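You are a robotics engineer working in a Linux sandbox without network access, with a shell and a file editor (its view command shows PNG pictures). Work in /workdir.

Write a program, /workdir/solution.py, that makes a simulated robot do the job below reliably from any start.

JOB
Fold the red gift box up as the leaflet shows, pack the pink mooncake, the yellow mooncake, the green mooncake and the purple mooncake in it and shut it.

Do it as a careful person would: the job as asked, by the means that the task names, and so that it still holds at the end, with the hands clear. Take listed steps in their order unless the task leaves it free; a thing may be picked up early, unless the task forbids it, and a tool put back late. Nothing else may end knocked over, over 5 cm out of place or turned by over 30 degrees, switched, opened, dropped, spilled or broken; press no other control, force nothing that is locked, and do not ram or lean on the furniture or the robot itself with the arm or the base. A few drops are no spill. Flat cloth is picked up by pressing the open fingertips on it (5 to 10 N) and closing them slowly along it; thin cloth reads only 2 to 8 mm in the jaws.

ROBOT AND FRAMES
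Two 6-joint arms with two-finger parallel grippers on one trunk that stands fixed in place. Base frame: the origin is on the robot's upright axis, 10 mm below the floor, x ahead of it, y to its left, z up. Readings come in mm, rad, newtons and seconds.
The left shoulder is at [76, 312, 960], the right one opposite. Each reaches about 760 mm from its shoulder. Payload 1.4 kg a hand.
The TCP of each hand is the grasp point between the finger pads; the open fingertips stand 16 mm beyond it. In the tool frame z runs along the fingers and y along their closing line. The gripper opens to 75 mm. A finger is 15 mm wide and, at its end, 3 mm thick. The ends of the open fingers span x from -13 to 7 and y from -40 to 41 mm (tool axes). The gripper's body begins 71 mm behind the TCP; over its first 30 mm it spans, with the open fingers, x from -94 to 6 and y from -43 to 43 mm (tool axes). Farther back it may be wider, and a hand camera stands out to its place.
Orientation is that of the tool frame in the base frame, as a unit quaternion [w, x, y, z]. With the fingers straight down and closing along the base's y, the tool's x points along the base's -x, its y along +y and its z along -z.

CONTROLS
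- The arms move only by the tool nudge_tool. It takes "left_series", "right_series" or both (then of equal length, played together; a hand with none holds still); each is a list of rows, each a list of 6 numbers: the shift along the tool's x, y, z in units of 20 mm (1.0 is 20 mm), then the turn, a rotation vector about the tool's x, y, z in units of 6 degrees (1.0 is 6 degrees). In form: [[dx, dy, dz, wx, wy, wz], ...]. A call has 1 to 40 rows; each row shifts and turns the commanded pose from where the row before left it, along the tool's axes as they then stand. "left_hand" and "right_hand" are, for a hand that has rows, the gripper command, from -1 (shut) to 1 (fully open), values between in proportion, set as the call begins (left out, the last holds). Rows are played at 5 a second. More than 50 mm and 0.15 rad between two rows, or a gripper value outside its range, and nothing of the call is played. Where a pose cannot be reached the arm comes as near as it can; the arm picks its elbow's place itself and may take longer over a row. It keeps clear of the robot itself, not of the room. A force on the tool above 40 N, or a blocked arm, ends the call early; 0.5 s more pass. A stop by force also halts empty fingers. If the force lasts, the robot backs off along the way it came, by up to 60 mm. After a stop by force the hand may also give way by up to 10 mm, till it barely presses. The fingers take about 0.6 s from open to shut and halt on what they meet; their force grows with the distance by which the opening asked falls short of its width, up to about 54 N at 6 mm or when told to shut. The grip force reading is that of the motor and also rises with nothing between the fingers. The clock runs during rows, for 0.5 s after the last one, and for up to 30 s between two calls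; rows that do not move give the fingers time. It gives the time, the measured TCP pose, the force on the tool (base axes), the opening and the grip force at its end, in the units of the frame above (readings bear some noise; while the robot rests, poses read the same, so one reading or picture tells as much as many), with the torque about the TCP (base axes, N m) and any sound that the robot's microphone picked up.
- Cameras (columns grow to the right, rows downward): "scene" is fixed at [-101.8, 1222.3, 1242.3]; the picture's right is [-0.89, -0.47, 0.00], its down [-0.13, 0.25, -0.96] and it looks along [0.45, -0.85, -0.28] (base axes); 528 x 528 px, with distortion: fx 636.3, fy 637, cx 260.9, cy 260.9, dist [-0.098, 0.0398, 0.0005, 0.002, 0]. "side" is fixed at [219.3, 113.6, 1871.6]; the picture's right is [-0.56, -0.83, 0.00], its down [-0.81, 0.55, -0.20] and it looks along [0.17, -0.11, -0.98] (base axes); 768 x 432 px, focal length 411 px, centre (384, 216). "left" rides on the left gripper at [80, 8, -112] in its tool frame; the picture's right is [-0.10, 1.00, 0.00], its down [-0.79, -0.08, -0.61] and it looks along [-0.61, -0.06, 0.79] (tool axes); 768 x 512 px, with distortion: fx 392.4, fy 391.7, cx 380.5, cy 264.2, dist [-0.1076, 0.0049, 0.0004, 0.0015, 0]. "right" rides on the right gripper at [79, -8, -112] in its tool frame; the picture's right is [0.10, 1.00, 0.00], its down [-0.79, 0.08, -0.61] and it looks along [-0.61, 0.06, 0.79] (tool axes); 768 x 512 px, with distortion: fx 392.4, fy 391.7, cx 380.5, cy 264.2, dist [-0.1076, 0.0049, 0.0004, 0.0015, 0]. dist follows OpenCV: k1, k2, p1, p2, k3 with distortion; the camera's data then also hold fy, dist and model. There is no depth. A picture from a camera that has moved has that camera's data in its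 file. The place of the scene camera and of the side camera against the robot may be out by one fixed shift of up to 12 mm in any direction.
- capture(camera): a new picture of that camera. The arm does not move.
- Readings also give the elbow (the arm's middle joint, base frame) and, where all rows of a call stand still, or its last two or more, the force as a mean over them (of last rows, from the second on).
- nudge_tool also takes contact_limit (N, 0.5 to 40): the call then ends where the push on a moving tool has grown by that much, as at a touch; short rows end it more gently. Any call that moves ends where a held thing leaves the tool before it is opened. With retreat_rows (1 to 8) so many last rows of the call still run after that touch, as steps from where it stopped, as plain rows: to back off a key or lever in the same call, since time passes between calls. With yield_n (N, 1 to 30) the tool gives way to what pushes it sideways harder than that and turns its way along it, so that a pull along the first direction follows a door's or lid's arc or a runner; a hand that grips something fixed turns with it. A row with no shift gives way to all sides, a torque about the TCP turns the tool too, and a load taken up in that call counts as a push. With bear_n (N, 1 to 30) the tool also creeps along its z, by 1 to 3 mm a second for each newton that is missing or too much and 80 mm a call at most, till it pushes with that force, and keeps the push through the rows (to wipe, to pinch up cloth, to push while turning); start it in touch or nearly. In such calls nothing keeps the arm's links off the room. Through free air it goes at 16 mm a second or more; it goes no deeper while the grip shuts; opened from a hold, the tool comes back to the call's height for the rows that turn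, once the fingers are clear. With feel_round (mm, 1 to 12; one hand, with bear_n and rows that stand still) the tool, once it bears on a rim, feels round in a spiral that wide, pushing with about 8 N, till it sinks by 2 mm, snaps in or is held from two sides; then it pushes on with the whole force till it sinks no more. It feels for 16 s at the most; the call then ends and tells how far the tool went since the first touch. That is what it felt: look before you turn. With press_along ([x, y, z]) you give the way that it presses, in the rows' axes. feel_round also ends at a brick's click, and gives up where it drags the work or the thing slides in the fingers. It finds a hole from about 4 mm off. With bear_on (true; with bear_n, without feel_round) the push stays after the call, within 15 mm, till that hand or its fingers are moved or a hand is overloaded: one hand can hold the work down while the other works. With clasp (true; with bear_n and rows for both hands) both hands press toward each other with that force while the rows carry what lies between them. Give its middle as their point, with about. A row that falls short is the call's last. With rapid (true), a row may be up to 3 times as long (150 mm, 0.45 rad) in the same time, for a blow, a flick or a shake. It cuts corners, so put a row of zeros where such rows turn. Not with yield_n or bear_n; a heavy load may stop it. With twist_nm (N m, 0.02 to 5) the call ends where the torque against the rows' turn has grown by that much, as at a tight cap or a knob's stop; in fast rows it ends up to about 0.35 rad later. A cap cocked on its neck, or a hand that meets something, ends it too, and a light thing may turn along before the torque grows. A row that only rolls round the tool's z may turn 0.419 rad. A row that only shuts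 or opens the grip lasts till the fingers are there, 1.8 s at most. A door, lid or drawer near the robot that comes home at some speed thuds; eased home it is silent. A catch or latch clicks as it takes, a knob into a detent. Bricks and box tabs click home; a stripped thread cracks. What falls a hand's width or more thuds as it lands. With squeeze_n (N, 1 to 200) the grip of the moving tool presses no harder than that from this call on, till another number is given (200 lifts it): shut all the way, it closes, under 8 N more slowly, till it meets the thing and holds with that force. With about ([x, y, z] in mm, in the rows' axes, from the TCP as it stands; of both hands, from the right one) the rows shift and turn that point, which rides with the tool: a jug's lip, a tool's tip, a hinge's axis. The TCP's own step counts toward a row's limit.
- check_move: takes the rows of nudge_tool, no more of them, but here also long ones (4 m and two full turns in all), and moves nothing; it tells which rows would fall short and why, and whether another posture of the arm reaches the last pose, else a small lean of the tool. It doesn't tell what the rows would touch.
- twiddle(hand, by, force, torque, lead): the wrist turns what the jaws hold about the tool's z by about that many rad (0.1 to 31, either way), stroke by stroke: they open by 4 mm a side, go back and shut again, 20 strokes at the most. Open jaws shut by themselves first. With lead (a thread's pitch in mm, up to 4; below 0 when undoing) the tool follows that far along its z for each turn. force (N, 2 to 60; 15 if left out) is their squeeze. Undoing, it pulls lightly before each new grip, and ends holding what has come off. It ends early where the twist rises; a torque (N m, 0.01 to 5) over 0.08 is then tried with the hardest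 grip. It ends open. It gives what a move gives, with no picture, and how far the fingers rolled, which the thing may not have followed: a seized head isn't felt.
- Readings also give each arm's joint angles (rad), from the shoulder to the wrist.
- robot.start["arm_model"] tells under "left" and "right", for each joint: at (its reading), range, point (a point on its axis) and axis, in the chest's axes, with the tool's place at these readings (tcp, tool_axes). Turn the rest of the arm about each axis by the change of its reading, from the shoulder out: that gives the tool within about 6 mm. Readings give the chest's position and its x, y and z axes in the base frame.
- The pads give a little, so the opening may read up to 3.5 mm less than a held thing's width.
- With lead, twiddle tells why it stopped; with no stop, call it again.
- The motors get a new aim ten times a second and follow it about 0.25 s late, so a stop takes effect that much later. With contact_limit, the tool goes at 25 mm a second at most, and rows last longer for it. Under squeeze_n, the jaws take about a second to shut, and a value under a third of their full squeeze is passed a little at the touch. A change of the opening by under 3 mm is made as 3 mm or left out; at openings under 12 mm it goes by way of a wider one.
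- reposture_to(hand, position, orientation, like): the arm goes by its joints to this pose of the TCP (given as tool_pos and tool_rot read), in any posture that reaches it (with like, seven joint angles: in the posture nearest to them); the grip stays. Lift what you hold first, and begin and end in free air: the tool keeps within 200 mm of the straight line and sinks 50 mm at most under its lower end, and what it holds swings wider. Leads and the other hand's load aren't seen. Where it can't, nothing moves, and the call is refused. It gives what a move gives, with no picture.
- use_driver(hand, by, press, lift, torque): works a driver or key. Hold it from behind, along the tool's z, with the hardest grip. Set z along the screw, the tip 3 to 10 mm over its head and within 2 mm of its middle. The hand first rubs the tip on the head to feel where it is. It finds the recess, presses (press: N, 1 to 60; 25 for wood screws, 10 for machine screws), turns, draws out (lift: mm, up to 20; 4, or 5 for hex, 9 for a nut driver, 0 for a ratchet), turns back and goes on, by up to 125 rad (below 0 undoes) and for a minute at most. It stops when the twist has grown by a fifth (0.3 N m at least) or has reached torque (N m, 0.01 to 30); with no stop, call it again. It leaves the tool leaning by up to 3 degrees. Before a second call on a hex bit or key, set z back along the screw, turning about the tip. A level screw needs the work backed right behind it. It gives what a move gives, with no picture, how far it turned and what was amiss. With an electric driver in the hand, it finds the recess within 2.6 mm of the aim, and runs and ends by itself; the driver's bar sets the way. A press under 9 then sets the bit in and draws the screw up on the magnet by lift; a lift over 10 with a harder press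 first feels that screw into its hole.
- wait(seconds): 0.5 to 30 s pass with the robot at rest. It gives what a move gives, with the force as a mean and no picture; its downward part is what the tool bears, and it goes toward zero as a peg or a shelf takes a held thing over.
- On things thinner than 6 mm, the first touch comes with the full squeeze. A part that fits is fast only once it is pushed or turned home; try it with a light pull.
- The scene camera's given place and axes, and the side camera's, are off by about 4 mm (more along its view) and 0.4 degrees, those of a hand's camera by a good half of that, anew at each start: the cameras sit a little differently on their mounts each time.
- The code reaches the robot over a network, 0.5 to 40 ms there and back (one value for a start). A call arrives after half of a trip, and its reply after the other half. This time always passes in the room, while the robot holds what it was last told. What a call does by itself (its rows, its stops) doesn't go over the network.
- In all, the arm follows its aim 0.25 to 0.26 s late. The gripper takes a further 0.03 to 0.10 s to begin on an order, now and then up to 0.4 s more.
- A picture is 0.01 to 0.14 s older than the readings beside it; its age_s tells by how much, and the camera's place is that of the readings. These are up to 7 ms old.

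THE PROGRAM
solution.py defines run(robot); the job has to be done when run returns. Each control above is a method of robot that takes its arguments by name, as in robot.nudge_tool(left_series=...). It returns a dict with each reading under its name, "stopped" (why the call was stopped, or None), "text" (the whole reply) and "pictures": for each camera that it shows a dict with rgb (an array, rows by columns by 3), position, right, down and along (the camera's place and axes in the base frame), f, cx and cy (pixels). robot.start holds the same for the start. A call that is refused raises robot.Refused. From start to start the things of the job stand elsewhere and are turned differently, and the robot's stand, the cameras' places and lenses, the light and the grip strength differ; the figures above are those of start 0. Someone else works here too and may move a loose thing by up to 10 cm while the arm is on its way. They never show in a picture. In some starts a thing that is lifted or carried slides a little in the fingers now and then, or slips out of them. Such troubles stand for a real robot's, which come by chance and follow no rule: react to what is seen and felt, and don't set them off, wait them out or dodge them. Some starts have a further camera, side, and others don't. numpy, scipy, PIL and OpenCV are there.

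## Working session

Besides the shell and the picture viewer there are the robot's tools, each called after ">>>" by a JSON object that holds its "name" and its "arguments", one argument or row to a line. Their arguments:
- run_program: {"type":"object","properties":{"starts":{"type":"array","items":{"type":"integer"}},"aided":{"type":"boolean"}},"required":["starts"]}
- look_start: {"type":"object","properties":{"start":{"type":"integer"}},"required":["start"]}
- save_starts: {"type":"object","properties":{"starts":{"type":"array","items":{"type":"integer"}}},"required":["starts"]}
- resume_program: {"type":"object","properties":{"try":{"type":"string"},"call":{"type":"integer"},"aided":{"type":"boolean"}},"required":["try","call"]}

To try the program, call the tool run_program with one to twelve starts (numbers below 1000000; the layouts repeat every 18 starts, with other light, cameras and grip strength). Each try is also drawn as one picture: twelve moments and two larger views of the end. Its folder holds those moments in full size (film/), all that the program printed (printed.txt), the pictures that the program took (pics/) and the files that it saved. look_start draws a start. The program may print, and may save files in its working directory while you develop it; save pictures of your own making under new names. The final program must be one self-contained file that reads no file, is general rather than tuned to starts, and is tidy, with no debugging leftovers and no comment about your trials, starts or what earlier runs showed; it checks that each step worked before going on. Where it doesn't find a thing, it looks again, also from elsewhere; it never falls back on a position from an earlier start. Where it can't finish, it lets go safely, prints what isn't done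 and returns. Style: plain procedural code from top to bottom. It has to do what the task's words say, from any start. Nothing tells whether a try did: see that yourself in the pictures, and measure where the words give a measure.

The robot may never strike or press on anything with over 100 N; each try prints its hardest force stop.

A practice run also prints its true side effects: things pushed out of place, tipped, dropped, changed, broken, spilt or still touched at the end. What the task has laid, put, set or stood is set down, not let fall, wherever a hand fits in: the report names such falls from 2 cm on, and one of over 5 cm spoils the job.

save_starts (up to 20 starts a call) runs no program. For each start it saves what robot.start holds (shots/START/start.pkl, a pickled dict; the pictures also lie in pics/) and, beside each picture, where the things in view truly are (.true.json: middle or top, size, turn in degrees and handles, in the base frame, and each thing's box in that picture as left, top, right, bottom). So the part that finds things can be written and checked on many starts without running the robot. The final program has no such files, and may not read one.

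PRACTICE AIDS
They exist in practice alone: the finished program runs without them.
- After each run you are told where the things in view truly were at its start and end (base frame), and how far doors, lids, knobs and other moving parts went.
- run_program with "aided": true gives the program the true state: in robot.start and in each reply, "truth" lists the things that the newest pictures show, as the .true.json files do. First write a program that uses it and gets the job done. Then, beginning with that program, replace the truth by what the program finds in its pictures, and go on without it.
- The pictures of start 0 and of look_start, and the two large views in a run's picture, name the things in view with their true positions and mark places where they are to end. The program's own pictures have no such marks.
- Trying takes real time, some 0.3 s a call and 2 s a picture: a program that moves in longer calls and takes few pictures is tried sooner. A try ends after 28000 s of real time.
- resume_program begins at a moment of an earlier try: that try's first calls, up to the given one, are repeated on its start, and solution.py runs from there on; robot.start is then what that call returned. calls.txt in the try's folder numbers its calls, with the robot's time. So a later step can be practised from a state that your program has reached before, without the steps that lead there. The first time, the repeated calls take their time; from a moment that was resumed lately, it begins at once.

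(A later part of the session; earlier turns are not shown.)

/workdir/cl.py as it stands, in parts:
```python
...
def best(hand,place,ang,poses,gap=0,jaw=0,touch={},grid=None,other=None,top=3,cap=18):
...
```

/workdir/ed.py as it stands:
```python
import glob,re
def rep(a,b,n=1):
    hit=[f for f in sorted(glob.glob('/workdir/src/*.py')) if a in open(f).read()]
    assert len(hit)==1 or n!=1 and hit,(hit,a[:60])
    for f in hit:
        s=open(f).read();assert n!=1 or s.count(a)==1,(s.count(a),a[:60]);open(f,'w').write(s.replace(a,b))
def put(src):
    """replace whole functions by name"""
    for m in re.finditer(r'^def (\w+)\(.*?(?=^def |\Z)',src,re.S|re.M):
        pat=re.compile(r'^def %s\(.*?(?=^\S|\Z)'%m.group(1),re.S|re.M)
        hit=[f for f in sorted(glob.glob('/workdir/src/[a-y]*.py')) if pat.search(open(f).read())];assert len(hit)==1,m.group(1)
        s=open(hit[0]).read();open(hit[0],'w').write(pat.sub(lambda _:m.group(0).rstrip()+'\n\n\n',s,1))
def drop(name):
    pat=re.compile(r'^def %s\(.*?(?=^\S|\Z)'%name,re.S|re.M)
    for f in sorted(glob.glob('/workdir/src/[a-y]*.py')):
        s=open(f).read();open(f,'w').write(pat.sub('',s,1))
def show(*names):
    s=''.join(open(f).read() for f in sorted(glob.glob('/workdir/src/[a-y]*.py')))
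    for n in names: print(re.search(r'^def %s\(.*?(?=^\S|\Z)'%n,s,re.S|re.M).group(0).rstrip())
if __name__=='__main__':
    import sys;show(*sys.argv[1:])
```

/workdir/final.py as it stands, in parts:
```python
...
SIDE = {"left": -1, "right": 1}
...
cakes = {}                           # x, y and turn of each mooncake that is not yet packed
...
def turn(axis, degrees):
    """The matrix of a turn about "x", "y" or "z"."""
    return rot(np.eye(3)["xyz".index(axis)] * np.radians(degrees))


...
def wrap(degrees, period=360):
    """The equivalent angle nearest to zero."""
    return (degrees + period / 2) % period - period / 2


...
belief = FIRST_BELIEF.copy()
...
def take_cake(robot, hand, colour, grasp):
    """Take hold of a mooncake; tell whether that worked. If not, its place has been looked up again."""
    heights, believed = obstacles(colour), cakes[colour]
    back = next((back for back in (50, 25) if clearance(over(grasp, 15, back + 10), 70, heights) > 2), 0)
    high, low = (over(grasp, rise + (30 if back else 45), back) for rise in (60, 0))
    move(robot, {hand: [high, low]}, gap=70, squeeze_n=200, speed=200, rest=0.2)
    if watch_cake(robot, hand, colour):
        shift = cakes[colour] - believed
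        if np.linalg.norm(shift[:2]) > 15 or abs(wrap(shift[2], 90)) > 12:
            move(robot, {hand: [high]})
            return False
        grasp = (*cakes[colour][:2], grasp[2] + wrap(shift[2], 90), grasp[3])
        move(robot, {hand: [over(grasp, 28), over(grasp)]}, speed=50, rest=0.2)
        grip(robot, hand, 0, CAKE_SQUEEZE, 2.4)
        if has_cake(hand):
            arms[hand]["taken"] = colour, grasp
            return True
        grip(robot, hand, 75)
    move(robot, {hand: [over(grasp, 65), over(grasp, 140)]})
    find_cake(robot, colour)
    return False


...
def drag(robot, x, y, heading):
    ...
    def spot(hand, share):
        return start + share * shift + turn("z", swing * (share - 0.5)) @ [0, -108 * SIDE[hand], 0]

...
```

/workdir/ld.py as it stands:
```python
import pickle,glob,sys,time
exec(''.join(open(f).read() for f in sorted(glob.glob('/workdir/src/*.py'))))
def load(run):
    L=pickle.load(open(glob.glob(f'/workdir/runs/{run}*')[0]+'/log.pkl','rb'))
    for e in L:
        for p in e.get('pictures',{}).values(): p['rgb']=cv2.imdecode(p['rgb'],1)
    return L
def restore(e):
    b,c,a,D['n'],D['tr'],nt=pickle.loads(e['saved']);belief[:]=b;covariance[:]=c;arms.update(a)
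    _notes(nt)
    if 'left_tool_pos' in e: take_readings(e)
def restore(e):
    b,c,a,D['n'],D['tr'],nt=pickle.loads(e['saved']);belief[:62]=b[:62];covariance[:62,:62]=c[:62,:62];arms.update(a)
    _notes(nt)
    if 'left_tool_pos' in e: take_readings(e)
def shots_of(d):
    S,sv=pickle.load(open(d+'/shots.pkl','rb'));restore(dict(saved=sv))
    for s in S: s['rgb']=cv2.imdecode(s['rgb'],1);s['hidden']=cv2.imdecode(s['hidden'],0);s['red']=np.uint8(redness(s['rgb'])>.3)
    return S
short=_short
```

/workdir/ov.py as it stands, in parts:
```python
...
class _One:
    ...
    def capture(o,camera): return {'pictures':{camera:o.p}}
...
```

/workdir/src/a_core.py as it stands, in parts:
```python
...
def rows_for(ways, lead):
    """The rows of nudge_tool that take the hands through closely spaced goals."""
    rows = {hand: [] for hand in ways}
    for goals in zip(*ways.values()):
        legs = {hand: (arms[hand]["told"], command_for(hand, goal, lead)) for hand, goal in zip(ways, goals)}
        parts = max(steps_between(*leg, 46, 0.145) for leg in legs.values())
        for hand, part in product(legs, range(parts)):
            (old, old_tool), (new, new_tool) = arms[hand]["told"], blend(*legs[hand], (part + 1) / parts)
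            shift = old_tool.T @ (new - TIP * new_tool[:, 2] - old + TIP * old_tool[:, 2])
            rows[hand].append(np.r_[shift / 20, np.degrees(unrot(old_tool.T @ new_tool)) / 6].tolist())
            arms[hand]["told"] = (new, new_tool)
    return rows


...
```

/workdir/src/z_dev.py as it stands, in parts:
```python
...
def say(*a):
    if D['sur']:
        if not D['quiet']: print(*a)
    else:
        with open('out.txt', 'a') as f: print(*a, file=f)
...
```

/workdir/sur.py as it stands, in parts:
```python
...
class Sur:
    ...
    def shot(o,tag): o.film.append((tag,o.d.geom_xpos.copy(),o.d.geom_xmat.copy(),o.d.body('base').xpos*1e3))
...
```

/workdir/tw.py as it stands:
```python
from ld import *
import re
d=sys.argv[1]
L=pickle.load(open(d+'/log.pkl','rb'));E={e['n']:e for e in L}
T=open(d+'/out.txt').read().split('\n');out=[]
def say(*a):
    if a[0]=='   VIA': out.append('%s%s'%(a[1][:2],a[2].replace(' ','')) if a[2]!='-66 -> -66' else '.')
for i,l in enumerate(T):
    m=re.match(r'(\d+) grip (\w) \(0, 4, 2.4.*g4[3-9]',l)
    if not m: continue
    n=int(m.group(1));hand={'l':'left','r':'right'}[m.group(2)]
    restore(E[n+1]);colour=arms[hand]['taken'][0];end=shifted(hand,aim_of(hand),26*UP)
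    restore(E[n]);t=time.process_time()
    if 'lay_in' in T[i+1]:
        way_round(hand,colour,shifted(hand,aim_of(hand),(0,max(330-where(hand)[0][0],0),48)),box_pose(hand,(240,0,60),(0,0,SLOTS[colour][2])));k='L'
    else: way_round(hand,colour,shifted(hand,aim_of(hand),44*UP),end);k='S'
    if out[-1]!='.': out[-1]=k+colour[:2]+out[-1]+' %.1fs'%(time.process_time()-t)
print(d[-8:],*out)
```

```bash
cd /workdir && sed -i 's/^for i,l in enumerate(T):/import ld;ld.say=say\nfor i,l in enumerate(T):/' tw.py && ls -d runs/097_* runs/092_* | xargs -P 4 -n 1 python3 tw.py 2>&1 | cut -c1-250 | head -40
```

```text
start200 . . Sye(-20, 0)-58->-65 0.0s . . . . .
start214 . Spi(-20, 0)-55->-65 0.0s . . . . .
start212 . . Spu(0, 20)-59->-65 0.0s . . . .
start213 . . Spu(-120, 20)-26->-57 0.0s . . . .
start215 . . . . Lye(-40, -20)-30->-64 0.0s . .
start217 . Sgr(0, -20)-49->-50 0.0s
start216 . Sye(-60, 20)-29->-63 0.0s . . Lgr(20, -20)-48->-65 0.0s .
start233 . . . . Lye(-80, -20)-3->-62 0.0s . .
start235 . . Sye(-20, 20)-49->-65 0.0s Sye(-20, 20)-49->-65 0.0s . . . .
start253 . Sgr(-20, 20)-45->-52 0.0s Sgr(-20, 0)-46->-52 0.0s . . . Lgr(80, 0)-6->-62 0.0s .
start300 . . . . . . .
start301 . . . . Lgr(20, 60)-5->-46 0.0s .
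start302 . . Spu(0, 20)-58->-65 0.0s . . . .
start303 . . Spu(-120, 20)-26->-57 0.0s . . . .
start305 . . . . Lye(-60, -40)-9->-62 0.0s . .
start304 . Spi(-20, 0)-50->-65 0.0s . . . . .
start306 . Sye(40, -80)-10->-62 0.0s . . Lgr(20, -20)-43->-65 0.0s .
start307 . Sgr(-60, 20)-45->-63 0.0s Lpi(0, 0)-17->-17 0.0s . . . .
start308 . . Sye(-20, 20)-52->-65 0.0s . . . .
start309 Spu(-20, 0)-65->-65 0.0s . . . Lgr(0, -20)-63->-65 0.0s .
start310 . . Lpi(0, 40)-46->-64 0.0s . . . .
start325 . Sgr(-20, 20)-44->-51 0.0s . . . Lgr(80, 0)-14->-62 0.0s .
```

```bash
cd /workdir && awk '$1>88 && $1<135' runs/100_start407/calls.txt | tr '\n' ';' | sed 's/ s / /g; s/nudge_tool/n/g; s/capture/c/g'; echo; ls runs/100_start407/film; ls runs/100_start407/pics | grep png | awk -F_ '$1>95 && $1<150' | tr '\n' ' '; sed -n 1,75p src/f_walls.py
```

```text
89 150.6 n;90 152.1 n;91 153.6 n;92 156.1 n;93 162.9 n;94 164.4 n;95 167.8 n;96 169.3 n;97 171.0 n;98 171.0 c;99 171.1 c;100 171.1 c;101 171.2 c;102 176.6 n;103 177.9 n;104 181.3 n;105 183.0 n;106 184.7 n;107 184.7 c;108 184.8 c;109 184.8 c;110 184.8 c;111 190.4 n;112 191.7 n;113 193.8 n;114 194.6 reposture_to;115 195.3 reposture_to;116 196.3 wait;117 197.0 reposture_to;118 197.7 reposture_to;119 198.9 n;120 200.8 n;121 201.9 n;122 203.8 n;123 205.3 n;124 205.4 c;125 205.4 c;126 205.4 c;127 205.5 c;128 207.0 n;129 207.0 c;130 207.1 c;131 207.1 c;132 207.2 c;133 212.0 n;134 213.3 n;
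00_0s.png
01_70s.png
02_139s.png
03_232s.png
04_392s.png
05_474s.png
06_560s.png
07_683s.png
08_832s.png
09_897s.png
10_960s.png
11_1006s.png
105_right.png 120_left.png 121_right.png 122_scene.png 123_side.png 130_left.png 131_right.png 132_scene.png 133_side.png 149_left.png # ---------------------------------------------------------------- the front and back walls
# Card springs back by about half of what it is bent, so each crease is bent well past where it is to stay.

def reach(hand, *goals):
    """How well goals given as for box_pose lie within an arm's reach."""
    return margin(hand, *[box_pose(hand, *goal) for goal in goals])


def on_panel(hand, panel, spot, angles, clear=0.0):
    """A spot just outside a panel, and the way that folds it, with creases at these angles (mirrored box frame)."""
    state, mirror = folded(angles), np.array([SIDE[hand], 1, 1])
    state[BOX] = 0
    rotation, shift = panel_frames(state)[panel]
    place = (rotation @ (mirror * [*spot, -clear]) + shift) * mirror
    return np.maximum(place, (-np.inf, -np.inf, 0.5)), rotation[:, 2] * mirror


def bear_down(robot, hand, force=15):
    """Have a hand push downward where it is, and keep that up."""
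    move(robot, {hand: [shifted(hand, where(hand), push=-force * UP)]}, lead=0)


def pin_down(robot, hand, u, v, attitude):
    """Hold the blank on the table with a fingertip."""
    go(robot, hand, *[(place, attitude) for place in ((u + 20, v - 30, 110), (u, v - 15, 65), (u, v, 15))],
       gap=0, speed=200, rest=0.2)
    go(robot, hand, ((u, v, 1), attitude), speed=35)
    bear_down(robot, hand, 24)


def let_go(robot, hand, shift):
    """Ease a hand off what it presses on, and take it this far away."""
    pose = where(hand)
    move(robot, {hand: [shifted(hand, pose, way) for way in (3 * UP, 12 * UP, shift)]})


def curl_wing(robot, hand):
    """Bend up a lid wing that lies flat: one finger pins the lid, the other lifts the wing's edge as the hand rolls."""
    rake = next((rake for rake in (25, 35)
                 if reach(hand, ((88, 195, 24), (0, -40, rake)), ((93, 195, 0), (0, 0, rake))) > 0.08), 42)
    middle, inward, push = np.array([98.0, 195, 0]), np.array([-1.0, 0, 0]), -19 * UP
    along = box_pose(hand, middle, push=inward)[2]
    go(robot, hand, (middle + 70 * UP, (0, 2, rake)), (middle + 14 * UP, (0, 2, rake)), gap=68, rest=0.4)
    middle[:2] += (middle - in_box(hand))[:2] * 0.5
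    go(robot, hand, (middle - UP, (0, 2, rake)), speed=30)
    middle = in_box(hand) * [1, 1, 0] + UP
    go(robot, hand, (middle, (0, 3.5, rake), push))
    for lean in np.arange(2.6, -1.5, -0.7):  # till both fingers bear
        go(robot, hand, (middle, (0, lean, rake), push))
        if np.cross(along, UP) @ arms[hand]["torque"] > -0.1:
            break
    go(robot, hand, (middle, (0, lean, rake), push), gap=0, squeeze_n=12, rest=0.6)
    for roll in np.linspace(3, 36, 6):
        push = push + 0.5 * (np.interp(roll, (8, 16), (3, 5)) + along @ arms[hand]["force"]) * inward
        place = middle + 38 * inward + (arms[hand]["gap"] / 2 + 4) * (sin(roll + 2) * UP - cos(roll + 2) * inward)
        goal = place, (0, -roll, rake), push - roll / 10 * UP
        if arms[hand]["gap"] < 45 or reach(hand, goal) < 0.02:
            break
        go(robot, hand, goal, rest=1.6 * (roll == 36))
    move(robot, {hand: [(*aim_of(hand), -10 * UP)]}, gap=min(75, arms[hand]["gap"] + 6), squeeze_n=200)
    let_go(robot, hand, (25, 0, 50))


def lift_back_wall(robot, hand):
    """Raise the lid and back wall as one, on a finger slid in under the lid's bent wing."""
    def fork(a, force):
        place, normal = on_panel(hand, "lid", (80, 190), {"back wall": a}, 1)
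        return np.maximum(place, (0, 0, 4)), (0.8 * a, 67, np.interp(a, (0, 50), (10, 0))), normal * force, 37.5

    def beside(u, z):
        return (u, 190, z), (0, 67, 10), FREE, 37.5

    go(robot, hand, beside(160, 50), gap=75)
    pin_down(robot, OTHER[hand], 45, -25, (90, 42, 10))
    go(robot, hand, beside(150, 14), rest=0.4)
```

```bash
cd /workdir && ls runs/100_start407/pics | grep "side.png" | awk -F_ '$1>60 && $1<200' | tr '\n' ' '; sed -n 1,38p src/e_place.py; python3 -c "
import cv2,numpy as np,glob
d='runs/100_start407/pics/'
n=[f for f in sorted(glob.glob(d+'*_side.png')) if 120<int(f[len(d):][:3])<175][:4]
im=[cv2.imread(k) for k in n]
for i,k in zip(im,n): cv2.putText(i,k[-12:],(5,20),0,0.7,(255,255,255),2)
cv2.imwrite('v/m.png',np.vstack([np.hstack(im[:2]),np.hstack(im[2:])]))
"; grep " drag" runs/092_start235/out.txt runs/097_start3{06,07}/out.txt | cut -c1-170 | head -0; for r in runs/09[27]_*; do grep -H " drag" $r/out.txt; done | python3 -c "
import sys,re,numpy as np
R=[]
for l in sys.stdin:
    F=[np.linalg.norm(list(map(float,m.split()))) for m in re.findall(r'F\(([^)]*)\)',l)]
    R.append((max(F),l[5:190].strip()))
R.sort(reverse=True);print(len(R));[print('%.0f'%r[0],r[1]) for r in R[:8]]"
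```

```text
073_side.png 087_side.png 123_side.png 133_side.png 152_side.png 157_side.png 167_side.png 177_side.png 186_side.png # ---------------------------------------------------------------- laying the blank ready

NEAR, FAR = 338, 395  # how far ahead the box lies for raising its first walls, and for the rest
OUTLINE = np.vstack([rim[::8, :2] for rim in RIMS.values()])


def distance_from(zone):
    """A map of how far each place is from a zone."""
    return cv2.distanceTransform(np.uint8(~zone), cv2.DIST_L2, 5) * CELL


def room_for(place, heading):
    """The x, y and heading nearest to these at which the blank lies on the table, clear of leaflet and robot."""
    room = distance_from((notes["leaflet"] > 0) | (GRID[..., 0] <= CHEST - 35))
    places, axes = GRID[np.linalg.norm(GRID - place, axis=-1) < 250], turn("z", -heading)[:2, :2]
    crowding = np.maximum(10 - pick(room, cells(places[:, None] + OUTLINE @ axes)), 0).sum(1)
    overhang = np.maximum(-on_table(places[:, None] + FACES["floor"][:, :2] @ axes).min(1), 0)
    cost = np.linalg.norm((places - place) * [1.5, 1], axis=1) + 3 * crowding + 20 * overhang
    return np.r_[places[cost.argmin()], heading]


def work_place():
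    """Where the first walls are raised: straight ahead if there is room, else aside and turned to the robot."""
    x, y, heading = room_for((NEAR, 0), -90)
    return x, y, heading + y / 24


def route():
    """The stages by which the blank is slid to where it is folded."""
    x, y, heading = work_place()
    swing, shift = wrap(heading - belief[3]), (x, y) - belief[:2]
    shares = np.linspace(0, 1, int(max(abs(swing) / 40, np.linalg.norm(shift) / 130)) + 2)[1:]
    return [room_for(belief[:2] + shift * share, belief[3] + swing * share) for share in shares]


def out_of_the_way():
    """A map of the places where a mooncake is safe from the sliding blank and the folding hands."""
    stages, swept = np.array([belief[PLACE], *route()]), 0
184
15 092_start215/out.txt:111 drag l(115 14 2)e(3 2 1)F(-2 -6 14) r(97 -27 2)e(3 1 1)F(3 5 8) RGB=341,-8,747/-87
14 097_start305/out.txt:102 drag l(132 68 2)e(0 5 1)F(0 -6 13) r(38 -66 2)e(0 -6 1)F(3 4 6) RGB=342,-14,750/-84
14 092_start216/out.txt:87 drag l(92 58 2)e(12 -13 -1)F(-2 3 7) r(6 -135 2)e(2 -8 -2)F(5 1 13) RGB=411,4,738/-56
14 092_start233/out.txt:95 drag l(71 145 2)e(1 8 -1)F(3 -3 12) r(-29 -67 2)e(4 -2 1)F(6 -3 12) RGB=371,-69,733/-52
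14 092_start233/out.txt:77 drag l(-47 180 2)e(-4 10 -5)F(1 -4 8) r(-68 -2 3)e(-4 1 0)F(3 -6 12) RGB=413,-175,733/-8
13 097_start306/out.txt:106 drag l(102 33 2)e(-4 1 2)F(5 2 9) r(35 -134 2)e(7 -7 0)F(6 2 11) RGB=366,-1,750/-79
13 092_start216/out.txt:105 drag l(110 21 2)e(3 6 1)F(2 -6 11) r(95 -48 2)e(4 -4 -1)F(2 5 8) RGB=359,8,738/-86
13 092_start235/out.txt:108 drag l(110 12 2)e(6 5 -1)F(0 -6 11) r(103 -26 2)e(2 -8 -1)F(1 5 8) RGB=396,6,749/-88
```

View /workdir/v/m.png

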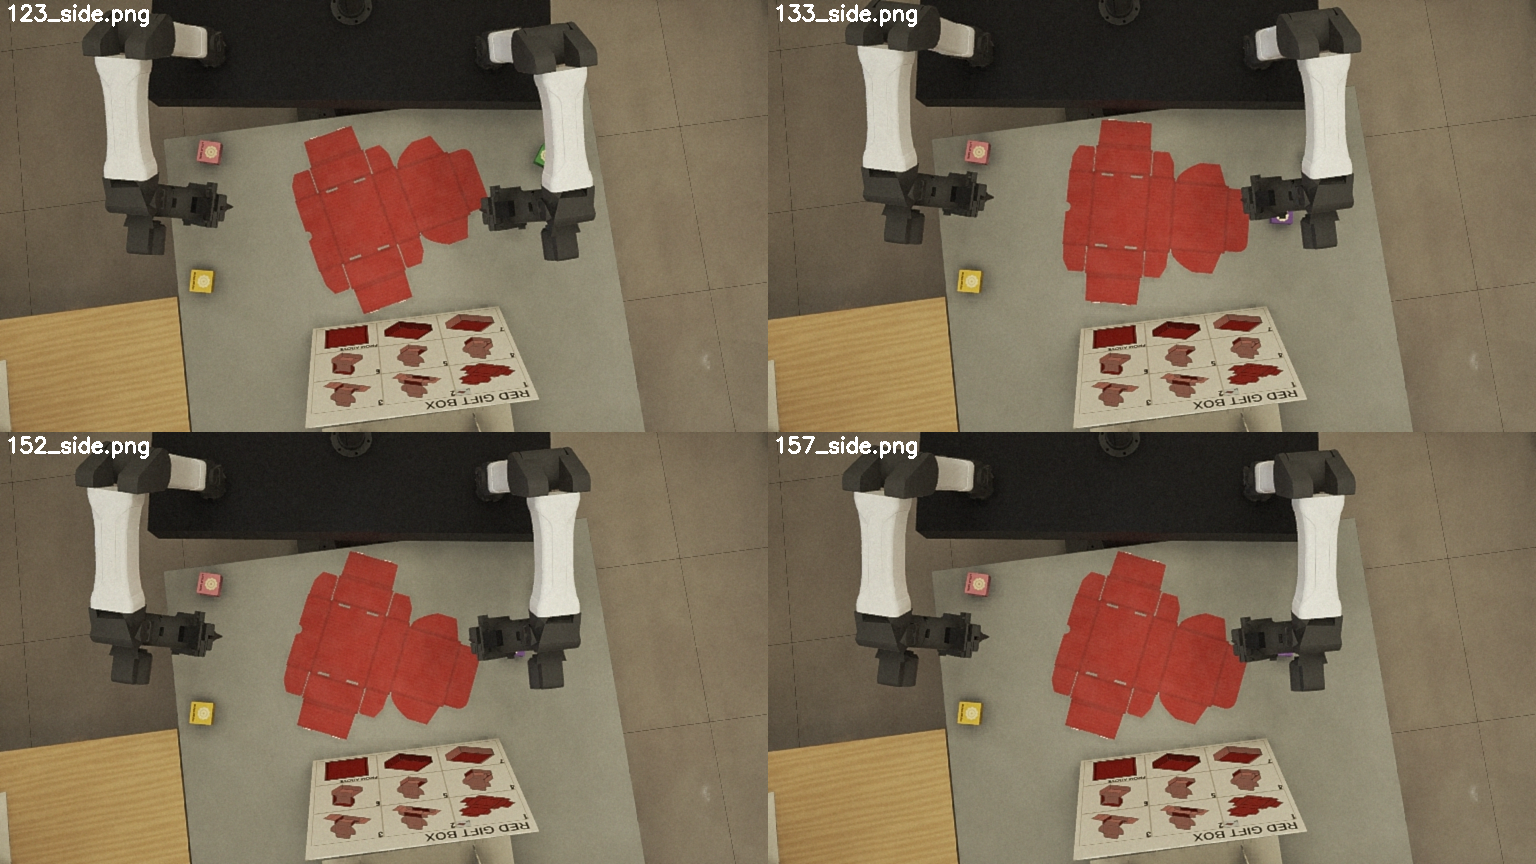

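```bash
cd /workdir && cat > solution.py <<'E'
def run(robot):
    s = robot.start
    for k in s:
        if any(w in k for w in ("tool_pos", "contact_force", "stopped")): print(k, s[k])
    for c in ("right", "left", "side"):
        r = robot.capture(camera=c)
    print([(t['name'], t['centre'], t['yaw']) for t in r['truth'] if t['name'] == 'red gift box'])
E
```

```text
(no output)
```

>>> {"name": "resume_program", "arguments": {
  "try": "100_start407",
  "call": 112,
  "aided": true
}}

```text
start 407: the program ran to its end; ended at 192 s after 3 calls; force stops 0; side effects: giftbox front is still touched; giftbox back is still touched; picture: runs/103_start407/film.png
truly, at the start (base frame, mm): red gift box middle [423.0, 29.0, 745.0], turned 49.0 degrees; pink mooncake middle [402.0, -219.0, 755.0], turned -53.0 degrees; red gift box inside top [420.0, 31.0, 746.0], turned 49.0 degrees; yellow mooncake middle [518.0, -167.0, 755.0], turned -28.0 degrees; green mooncake middle [263.0, 449.0, 755.0], turned 153.0 degrees; purple mooncake middle [392.0, 369.0, 755.0], turned -93.0 degrees; red gift box right lid wing middle [347.0, 225.0, 745.0], turned to 0.0 degrees (shut 90.0, open 0.0); red gift box lid middle [284.0, 150.0, 745.0], turned to 0.0 degrees (shut 90.0, open 0.0); red gift box right back ear middle [428.0, 175.0, 745.0], turned to 0.0 degrees (shut 90.0, open 0.0); red gift box left back ear middle [279.0, 3.0, 745.0], turned to 0.0 degrees (shut 90.0, open 0.0); red gift box left wall top middle [325.0, -84.0, 745.0], turned to 0.0 degrees (shut 90.0, open 0.0); red gift box left inner wall middle [304.0, -108.0, 745.0], turned to 0.0 degrees (shut 90.0, open 0.0); red gift box left outer wall middle [346.0, -60.0,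 745.0], turned to 0.0 degrees (shut 90.0, open 0.0); red gift box back wall middle [353.0, 90.0, 745.0], turned to -0.0 degrees (shut 90.0, open 0.0); red gift box tuck flap middle [218.0, 207.0, 745.0], turned to -0.0 degrees (shut 90.0, open 0.0); red gift box left lid wing middle [218.0, 77.0, 745.0], turned to 0.0 degrees (shut 90.0, open 0.0)
truly, at the end (base frame, mm): red gift box middle [389.0, -1.0, 745.0], turned -4.0 degrees; pink mooncake middle [259.0, -325.0, 755.0], turned -8.0 degrees; red gift box inside top [389.0, 3.0, 746.0], turned -4.0 degrees; yellow mooncake middle [551.0, -331.0, 755.0], turned -4.0 degrees; green mooncake middle [263.0, 449.0, 755.0], turned 153.0 degrees; purple mooncake middle [392.0, 369.0, 755.0], turned -93.0 degrees; red gift box front wall middle [382.0, -94.0, 745.0], turned to -0.0 degrees (shut 90.0, open 0.0); red gift box back wall middle [396.0, 92.0, 745.0], turned to -0.0 degrees (shut 90.0, open 0.0); red gift box left back ear middle [282.0, 99.0, 745.0], turned to 0.1 degrees (shut 90.0, open 0.0); red gift box lid middle [402.0, 183.0, 745.0], turned to 0.0 degrees (shut 90.0, open 0.0); red gift box right front ear middle [495.0, -101.0, 745.0], turned to 0.0 degrees (shut 90.0, open 0.0); red gift box left lid wing middle [304.0, 192.0, 745.0], turned to 0.1 degrees (shut 90.0, open 0.0); red gift box left outer wall middle [272.0, 7.0, 745.0], turned to 0.0 degrees (shut 90.0, open 0.0); red gift box right outer wall middle [506.0, -10.0, 745.0], turned to 0.0 degrees (shut 90.0, open 0.0); red gift box left front ear middle [269.0, -84.0, 745.0], turned to 0.0 degrees (shut 90.0, open 0.0); red gift box right back ear middle [509.0, 82.0, 745.0], turned to 0.1 degrees (shut 90.0, open 0.0)
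truly, parts that move: red gift box right lid wing turns from 90 (shut) to 0 (open) degrees: 0 at the start, 0 to 0.1 on the way, 0.1 at the end; red gift box lid turns from 90 (shut) to 0 (open) degrees: 0 at the start, 0 to 0 on the way, 0 at the end; red gift box right back ear turns from 90 (shut) to 0 (open) degrees: 0 at the start, 0 to 0.1 on the way, 0.1 at the end; red gift box left back ear turns from 90 (shut) to 0 (open) degrees: 0 at the start, 0 to 0.1 on the way, 0.1 at the end; red gift box left wall top turns from 90 (shut) to 0 (open) degrees: 0 at the start, 0 to 0 on the way, -0 at the end; red gift box left inner wall turns from 90 (shut) to 0 (open) degrees: 0 at the start, 0 to 0 on the way, 0 at the end; red gift box left outer wall turns from 90 (shut) to 0 (open) degrees: 0 at the start, 0 to 0 on the way, 0 at the end; red gift box back wall turns from 90 (shut) to 0 (open) degrees: -0 at the start, -0 to -0 on the way, -0 at the end
stopped None
left_tool_pos [359.0, 110.9, 765.3]
left_contact_force [1.2, -1.7, 2.9]
right_tool_pos [411.8, -116.3, 760.7]
right_contact_force [1.4, 2.3, 5.1]
[('red gift box', [389.0, -1.0, 745.0], -4.0)]
```

>>> {"name": "resume_program", "arguments": {
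  "try": "100_start407",
  "call": 113,
  "aided": true
}}

```text
start 407: the program ran to its end; ended at 194 s after 3 calls; force stops 1, the hardest at 40 N; side effects: giftbox back is still touched; picture: runs/104_start407/film.png
truly, at the start (base frame, mm): red gift box middle [423.0, 29.0, 745.0], turned 49.0 degrees; pink mooncake middle [402.0, -219.0, 755.0], turned -53.0 degrees; red gift box inside top [420.0, 31.0, 746.0], turned 49.0 degrees; yellow mooncake middle [518.0, -167.0, 755.0], turned -28.0 degrees; green mooncake middle [263.0, 449.0, 755.0], turned 153.0 degrees; purple mooncake middle [392.0, 369.0, 755.0], turned -93.0 degrees; red gift box right lid wing middle [347.0, 225.0, 745.0], turned to 0.0 degrees (shut 90.0, open 0.0); red gift box lid middle [284.0, 150.0, 745.0], turned to 0.0 degrees (shut 90.0, open 0.0); red gift box right back ear middle [428.0, 175.0, 745.0], turned to 0.0 degrees (shut 90.0, open 0.0); red gift box left back ear middle [279.0, 3.0, 745.0], turned to 0.0 degrees (shut 90.0, open 0.0); red gift box left wall top middle [325.0, -84.0, 745.0], turned to 0.0 degrees (shut 90.0, open 0.0); red gift box left inner wall middle [304.0, -108.0, 745.0], turned to 0.0 degrees (shut 90.0, open 0.0); red gift box left outer wall middle [346.0, -60.0, 745.0], turned to 0.0 degrees (shut 90.0, open 0.0); red gift box back wall middle [353.0, 90.0, 745.0], turned to -0.0 degrees (shut 90.0, open 0.0); red gift box tuck flap middle [218.0, 207.0, 745.0], turned to -0.0 degrees (shut 90.0, open 0.0); red gift box left lid wing middle [218.0, 77.0, 745.0], turned to 0.0 degrees (shut 90.0, open 0.0)
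truly, at the end (base frame, mm): red gift box middle [394.0, -8.0, 745.0], turned -16.0 degrees; pink mooncake middle [259.0, -325.0, 755.0], turned -8.0 degrees; red gift box inside top [395.0, -5.0, 746.0], turned -16.0 degrees; yellow mooncake middle [551.0, -331.0, 755.0], turned -4.0 degrees; green mooncake middle [263.0, 449.0, 755.0], turned 153.0 degrees; purple mooncake middle [392.0, 369.0, 755.0], turned -93.0 degrees; red gift box front wall middle [368.0, -98.0, 745.0], turned to -0.0 degrees (shut 90.0, open 0.0); red gift box back wall middle [419.0, 81.0, 745.0], turned to 0.0 degrees (shut 90.0, open 0.0); red gift box lid middle [445.0, 169.0, 745.0], turned to 0.0 degrees (shut 90.0, open 0.0); red gift box left back ear middle [310.0, 111.0, 745.0], turned to 0.2 degrees (shut 90.0, open 0.0); red gift box left lid wing middle [350.0, 198.0, 745.0], turned to 0.1 degrees (shut 90.0, open 0.0); red gift box left front ear middle [259.0, -65.0, 745.0], turned to 0.0 degrees (shut 90.0, open 0.0); red gift box right front ear middle [477.0, -128.0, 745.0], turned to 0.0 degrees (shut 90.0, open 0.0); red gift box left outer wall middle [281.0, 24.0, 745.0], turned to 0.0 degrees (shut 90.0, open 0.0); red gift box right back ear middle [528.0, 48.0, 745.0], turned to 0.1 degrees (shut 90.0, open 0.0); red gift box right lid wing middle [540.0, 143.0, 745.0], turned to 0.1 degrees (shut 90.0, open 0.0)
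truly, parts that move: red gift box right lid wing turns from 90 (shut) to 0 (open) degrees: 0 at the start, 0 to 0.1 on the way, 0.1 at the end; red gift box lid turns from 90 (shut) to 0 (open) degrees: 0 at the start, 0 to 0 on the way, 0 at the end; red gift box right back ear turns from 90 (shut) to 0 (open) degrees: 0 at the start, 0 to 0.1 on the way, 0.1 at the end; red gift box left back ear turns from 90 (shut) to 0 (open) degrees: 0 at the start, 0 to 0.2 on the way, 0.2 at the end; red gift box left wall top turns from 90 (shut) to 0 (open) degrees: 0 at the start, 0 to 0 on the way, 0 at the end; red gift box left inner wall turns from 90 (shut) to 0 (open) degrees: 0 at the start, 0 to 0 on the way, 0 at the end; red gift box left outer wall turns from 90 (shut) to 0 (open) degrees: 0 at the start, 0 to 0 on the way, 0 at the end; red gift box back wall turns from 90 (shut) to 0 (open) degrees: -0 at the start, -0 to -0 on the way, 0 at the end
stopped stopped in row 8 (right hand): the force on the tool passed its limit at 40 N (the readings are from after the stop); the commanded pose is now the measured one
left_tool_pos [395.3, 109.3, 766.4]
left_contact_force [2.1, -1.2, 1.0]
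right_tool_pos [353.6, -128.8, 758.5]
right_contact_force [-2.3, 0.8, 0.7]
stopped in row 8 (right hand) the force on the tool passed its limit at 40 N (the readings are from after the stop); the commanded pose is now the measured one
[('red gift box', [394.0, -8.0, 745.0], -16.0)]
```

```bash
cd /workdir && python3 -c "
import cv2,numpy as np,glob
im=[cv2.imread(sorted(glob.glob('runs/%d_*/pics/*_right.png'%r))[-1]) for r in (103,104)]
cv2.imwrite('v/m.png',np.hstack(im))
"; cp final_100.py solution.py
```

```text
(no output)
```

View /workdir/v/m.png

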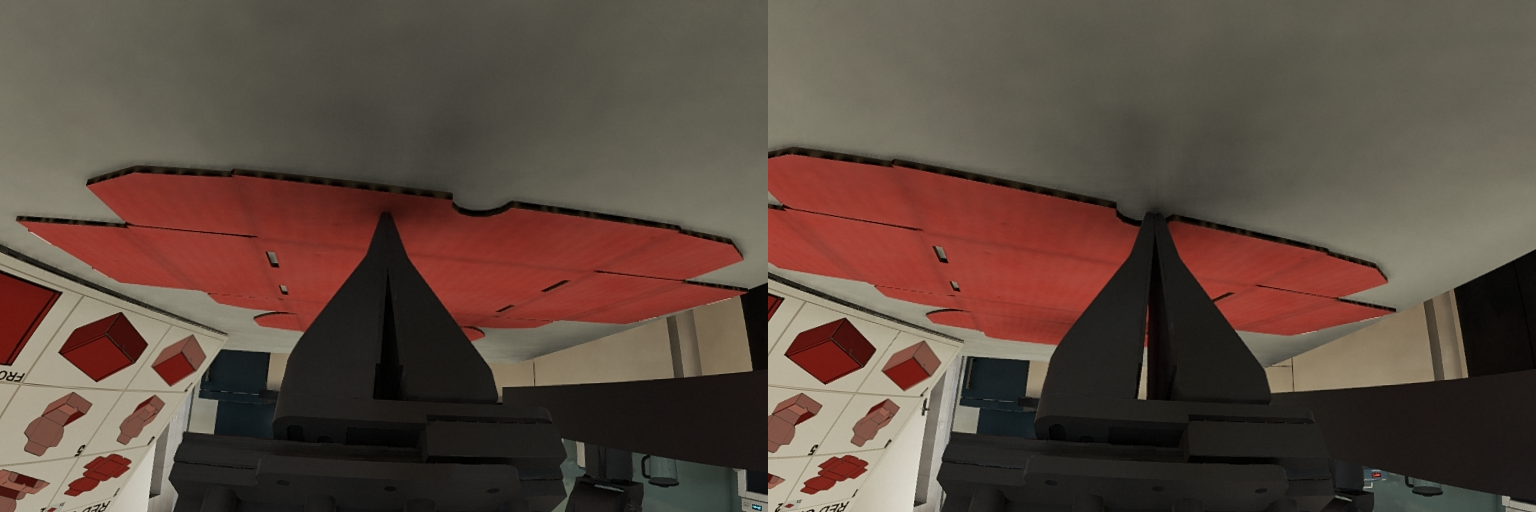

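```bash
cd /workdir && python3 - <<'E'
from ed import *
rep('''        return start + share * shift + turn("z", swing * (share - 0.5)) @ [0, -108 * SIDE[hand], 0]''','''        middle = start + share * shift + turn("z", belief[3] + swing * share) @ [0, 15, 0]  # off the thumb notch
        return middle + turn("z", swing * (share - 0.5)) @ [0, -108 * SIDE[hand], 0]''')
E
cat fin.py; python3 fin.py; diff final_100.py final.py
```

```text
import glob,re,ast
s=''.join(open(f).read() for f in sorted(glob.glob('/workdir/src/[a-y]*.py')))
s=''.join(l for l in s.splitlines(True) if not re.match(r'\s*(say|snap)\(',l)).rstrip()+'\n'
t=ast.parse(s)
names=[n.id for n in ast.walk(t) if isinstance(n,ast.Name) and isinstance(n.ctx,ast.Load)]
defs=[n.name for n in t.body if isinstance(n,(ast.FunctionDef,ast.ClassDef))]+[m.id for n in t.body if isinstance(n,ast.Assign) for k in n.targets for m in ast.walk(k) if isinstance(m,ast.Name)]
print('unused',[d for d in defs if d not in names and d!='run'],'dups',[d for d in set(defs) if defs.count(d)>1])
import builtins,symtable
known=set(defs)|set(dir(builtins))|{'np','cv2','product','map_coordinates','least_squares','Rotation'}
def walk(st):
    for y in st.get_symbols():
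        if y.is_global() and y.get_name() not in known: print('undefined',st.get_name(),y.get_name())
        if st.get_type()=='function' and y.is_local() and y.get_name() in defs: print('shadows',st.get_name(),y.get_name())
    for c in st.get_children(): walk(c)
for c in symtable.symtable(s,'x','exec').get_children(): walk(c)
print('long',[i+1 for i,l in enumerate(s.split('\n')) if len(l)>120],len(s.split('\n')),'lines')
open('/workdir/final.py','w').write(s)
unused [] dups []
undefined sightings say
long [778] 1859 lines
22c22
< cakes = {}                           # x, y and turn of each mooncake that is not yet packed
---
> cakes = {}                           # x, y, turn and lean of each mooncake that is not yet packed
646c646
< CAKE = corners((-24, 24), (-24, 24), (0, 24))
---
> CAKE = corners((-24, 24), (-24, 24), (-12, 12))
731,732c731,733
< def cake_corners(cake):
<     return CAKE @ turn("z", -cake[2]) + [cake[0], cake[1], belief[2]]
---
> def cake_corners(x, y, yaw, lean=0):
>     points = CAKE @ turn("y", -lean) @ turn("z", -yaw)
>     return points + [x, y, belief[2] - points[:, 2].min()]
756,757c757,758
< def sightings(shot, colour):
<     """Each place and turn at which a mooncake, or else its lit top, would look like a patch; with its blur in mm."""
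---
> def sightings(shot, colour, tipped):
>     """Each way in which a mooncake, or else its lit top, would look like a patch; with its blur in mm."""
760a762
>     guesses = list(product(range(0, 180, 45), (-30, 30, 90))) if tipped else [[10], [40], [70]]
763c765
<         apart = (project(shot, pose, cake_corners(cake)[part]) @ ways).max(0) - extent
---
>         apart = (project(shot, pose, cake_corners(*cake)[part]) @ ways).max(0) - extent
767c769
<         pixels = project(shot, pose, lifted(places, CAKE[part, 2].mean()))
---
>         pixels = project(shot, pose, lifted(places, 12 + CAKE[part, 2].mean()))
773c775
<                 fits = [least_squares(misses, [*place, yaw], args=(part, extent), max_nfev=15) for yaw in (10, 40, 70)]
---
>                 fits = [least_squares(misses, [*place, *guess], args=(part, extent), max_nfev=15) for guess in guesses]
775,776c777,780
<                 if best.fun.std() < 0.4 + 0.035 * size and abs(best.fun.mean()) < 0.05 * size:
<                     found.append((best.x, 28 / size * (1 + bright + best.fun.std())))
---
>                 lean = wrap(best.x[3], 180) if tipped and abs(sin(best.x[3])) > 0.3 else 0
>                 if tipped: say('      fit', colour, shot['camera'], bright, best.x, 'size %.0f std %.2f' % (size, best.fun.std()))
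>                 if best.fun.std() < (0.4 + 0.035 * size) * (1 + bool(lean)) and abs(best.fun.mean()) < 0.05 * size:
>                     found.append((np.r_[best.x[:3], lean], 28 / size * (1 + bright + best.fun.std())))
782,784c786,788
< def spot_cake(shots, colour):
<     """The place and turn of a mooncake on which most shots agree, from the sharpest of them; or None."""
<     seen = [sighting for shot in shots for sighting in sightings(shot, colour)]
---
> def spot_cake(shots, colour, tipped=False):
>     """A mooncake, flat unless it may be tipped, as most shots show it, from the sharpest of them; or None."""
>     seen = [sighting for shot in shots for sighting in sightings(shot, colour, tipped)]
869,870c873,875
<     for view in ((350, 260, 1010, 0, 30), (300, 380, 980, 25, 10), (330, 200, 1040, -35, 10), (230, 430, 960, 0, 0)):
<         cake = spot_cake(look_around(robot, *view) + fixed_shots(robot), colour)
---
>     views = (350, 260, 1010, 0, 30), (300, 380, 980, 25, 10), (330, 200, 1040, -35, 10), (230, 430, 960, 0, 0)
>     for tipped, view in product((False, True), views):
>         cake = spot_cake(look_around(robot, *view) + fixed_shots(robot), colour, tipped)
959c964
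<         mark(heights, cake_corners(cakes[colour]), 26)
---
>         mark(heights, cake_corners(*cakes[colour]), 50 if cakes[colour][3] else 26)
991,993c996,998
<     """The first grasp with which a hand gets round a mooncake, or None."""
<     yaws = sorted(cake[2] + np.arange(0, 360, 90), key=lambda yaw: abs(wrap(yaw - bearing_of(hand, cake))))
<     for tilt, yaw in product(tilts, yaws[:3]):
---
>     """The first grasp with which a hand gets round a mooncake, by two upright sides; or None."""
>     yaws = cake[2] + np.arange(0, 360, 180 if cake[3] else 90)
>     for tilt, yaw in product(tilts, sorted(yaws, key=lambda yaw: abs(wrap(yaw - bearing_of(hand, cake))))[:3]):
1014c1019,1022
<         before, cake = cakes[colour], spot_cake([photograph(robot, hand)], colour)
---
>         before, shots = cakes[colour], [photograph(robot, hand)]
>         cake = spot_cake(shots, colour)
>         if cake is None:
>             cake = spot_cake(shots, colour, tipped=True)
1032c1040,1041
<         if np.linalg.norm(shift[:2]) > 15 or abs(wrap(shift[2], 90)) > 12:
---
>         swing = wrap(shift[2], 180 if believed[3] else 90)
>         if np.linalg.norm(shift[:2]) > 15 or abs(swing) > 12 or bool(cakes[colour][3]) != bool(believed[3]):
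1035c1044
<         grasp = (*cakes[colour][:2], grasp[2] + wrap(shift[2], 90), grasp[3])
---
>         grasp = (*cakes[colour][:2], grasp[2] + swing, grasp[3])
1055c1064
<         grasp = grasp_for(hand, (*place, bearing_of(hand, place) + swing), [tilt], heights)
---
>         grasp = grasp_for(hand, (*place, bearing_of(hand, place) + swing, 0), [tilt], heights)
1072a1082,1098
> def way_round(hand, colour, start, end):
>     """Goals from one to another by which a held mooncake passes over none of the rest, where there is room."""
>     heights, (middle, tool) = widened(obstacles(colour), 15), blend(start, end, 0.5)
> 
>     def cost(shift):
>         track = np.vstack([np.linspace(middle + shift, goal[0], 20) for goal in (start, end)])[:, :2]
>         gaps = [np.linalg.norm(track - cakes[other][:2], axis=1).min() for other in cakes.keys() - {colour}]
>         return np.linalg.norm(shift) / 20 - min(gaps + [66])
> 
>     for shift in sorted(product(range(-120, 121, 20), range(-120, 121, 20), [0]), key=cost):
>         via = middle + shift, tool, FREE
>         poses = [blend(via, goal, share) for goal in (start, end) for share in (0, 0.4)]
>         if not any(shift) or (on_table(via[0][:2]) > 30 and min(clearance(pose, 48, heights) for pose in poses) > 2
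>                               and margin(hand, *poses) > 0.02):
>             return [start, via, end]
> 
> 
1084,1085c1110,1111
<     move(robot, {hand: [shifted(hand, aim_of(hand), height * UP), over(place, height), over(place, 18)]},
<          speed=120, rest=0.2)
---
>     way = way_round(hand, colour, shifted(hand, aim_of(hand), height * UP), over(place, height))
>     move(robot, {hand: way + [over(place, 18)]}, speed=120, rest=0.2)
1088c1114
<         cakes[colour] = np.array(place[:3])
---
>         cakes[colour] = np.r_[place[:3], 0]
1196c1222,1223
<         return start + share * shift + turn("z", swing * (share - 0.5)) @ [0, -108 * SIDE[hand], 0]
---
>         middle = start + share * shift + turn("z", belief[3] + swing * share) @ [0, 15, 0]  # off the thumb notch
>         return middle + turn("z", swing * (share - 0.5)) @ [0, -108 * SIDE[hand], 0]
1598,1600c1625,1627
<     v -= (cakes[colour] - place)[:2] @ np.cross(tool[:, 1], UP)[:2]
<     clear = [shifted(hand, aim_of(hand), (0, ahead, 48)) for ahead in (0, max(330 - place[0], 0))]
<     move(robot, {hand: clear + [box_pose(hand, (240, 0, 60), attitude)]}, speed=120)
---
>     v -= (cakes[colour][:2] - place[:2]) @ np.cross(tool[:, 1], UP)[:2]
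>     raised, clear = (shifted(hand, aim_of(hand), (0, ahead, 48)) for ahead in (0, max(330 - place[0], 0)))
>     move(robot, {hand: [raised] + way_round(hand, colour, clear, box_pose(hand, (240, 0, 60), attitude))}, speed=120)
1625c1652
<     """Try to pack a mooncake, or first to bring it to where a hand can take it the right way."""
---
>     """Try to pack a mooncake, or first to set it down freely where a hand can take it the right way."""
1629c1656
<     if grasp is None:
---
>     if grasp is None or 0 < abs(cakes[colour][3]) < 80:
1631a1659
>             find_cake(robot, colour)
```

```bash
cd /workdir && python3 - <<'E'
from ed import *
rep('''                if tipped: say('      fit', colour, shot['camera'], bright, best.x, 'size %.0f std %.2f' % (size, best.fun.std()))\n''','')
rep('''        shift = cakes[colour] - believed
        swing = wrap(shift[2], 180 if believed[3] else 90)
        if np.linalg.norm(shift[:2]) > 15 or abs(swing) > 12 or bool(cakes[colour][3]) != bool(believed[3]):''','''        shift, lean = cakes[colour] - believed, cakes[colour][3]
        swing = wrap(shift[2], 180 if lean else 90)
        if np.linalg.norm(shift[:2]) > 15 or abs(swing) > 12 or lean and not believed[3]:''')
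E
python3 fin.py && cp final.py solution.py && cp final.py final_105.py && cp -r src src_105
```

```text
unused [] dups []
long [] 1858 lines
```

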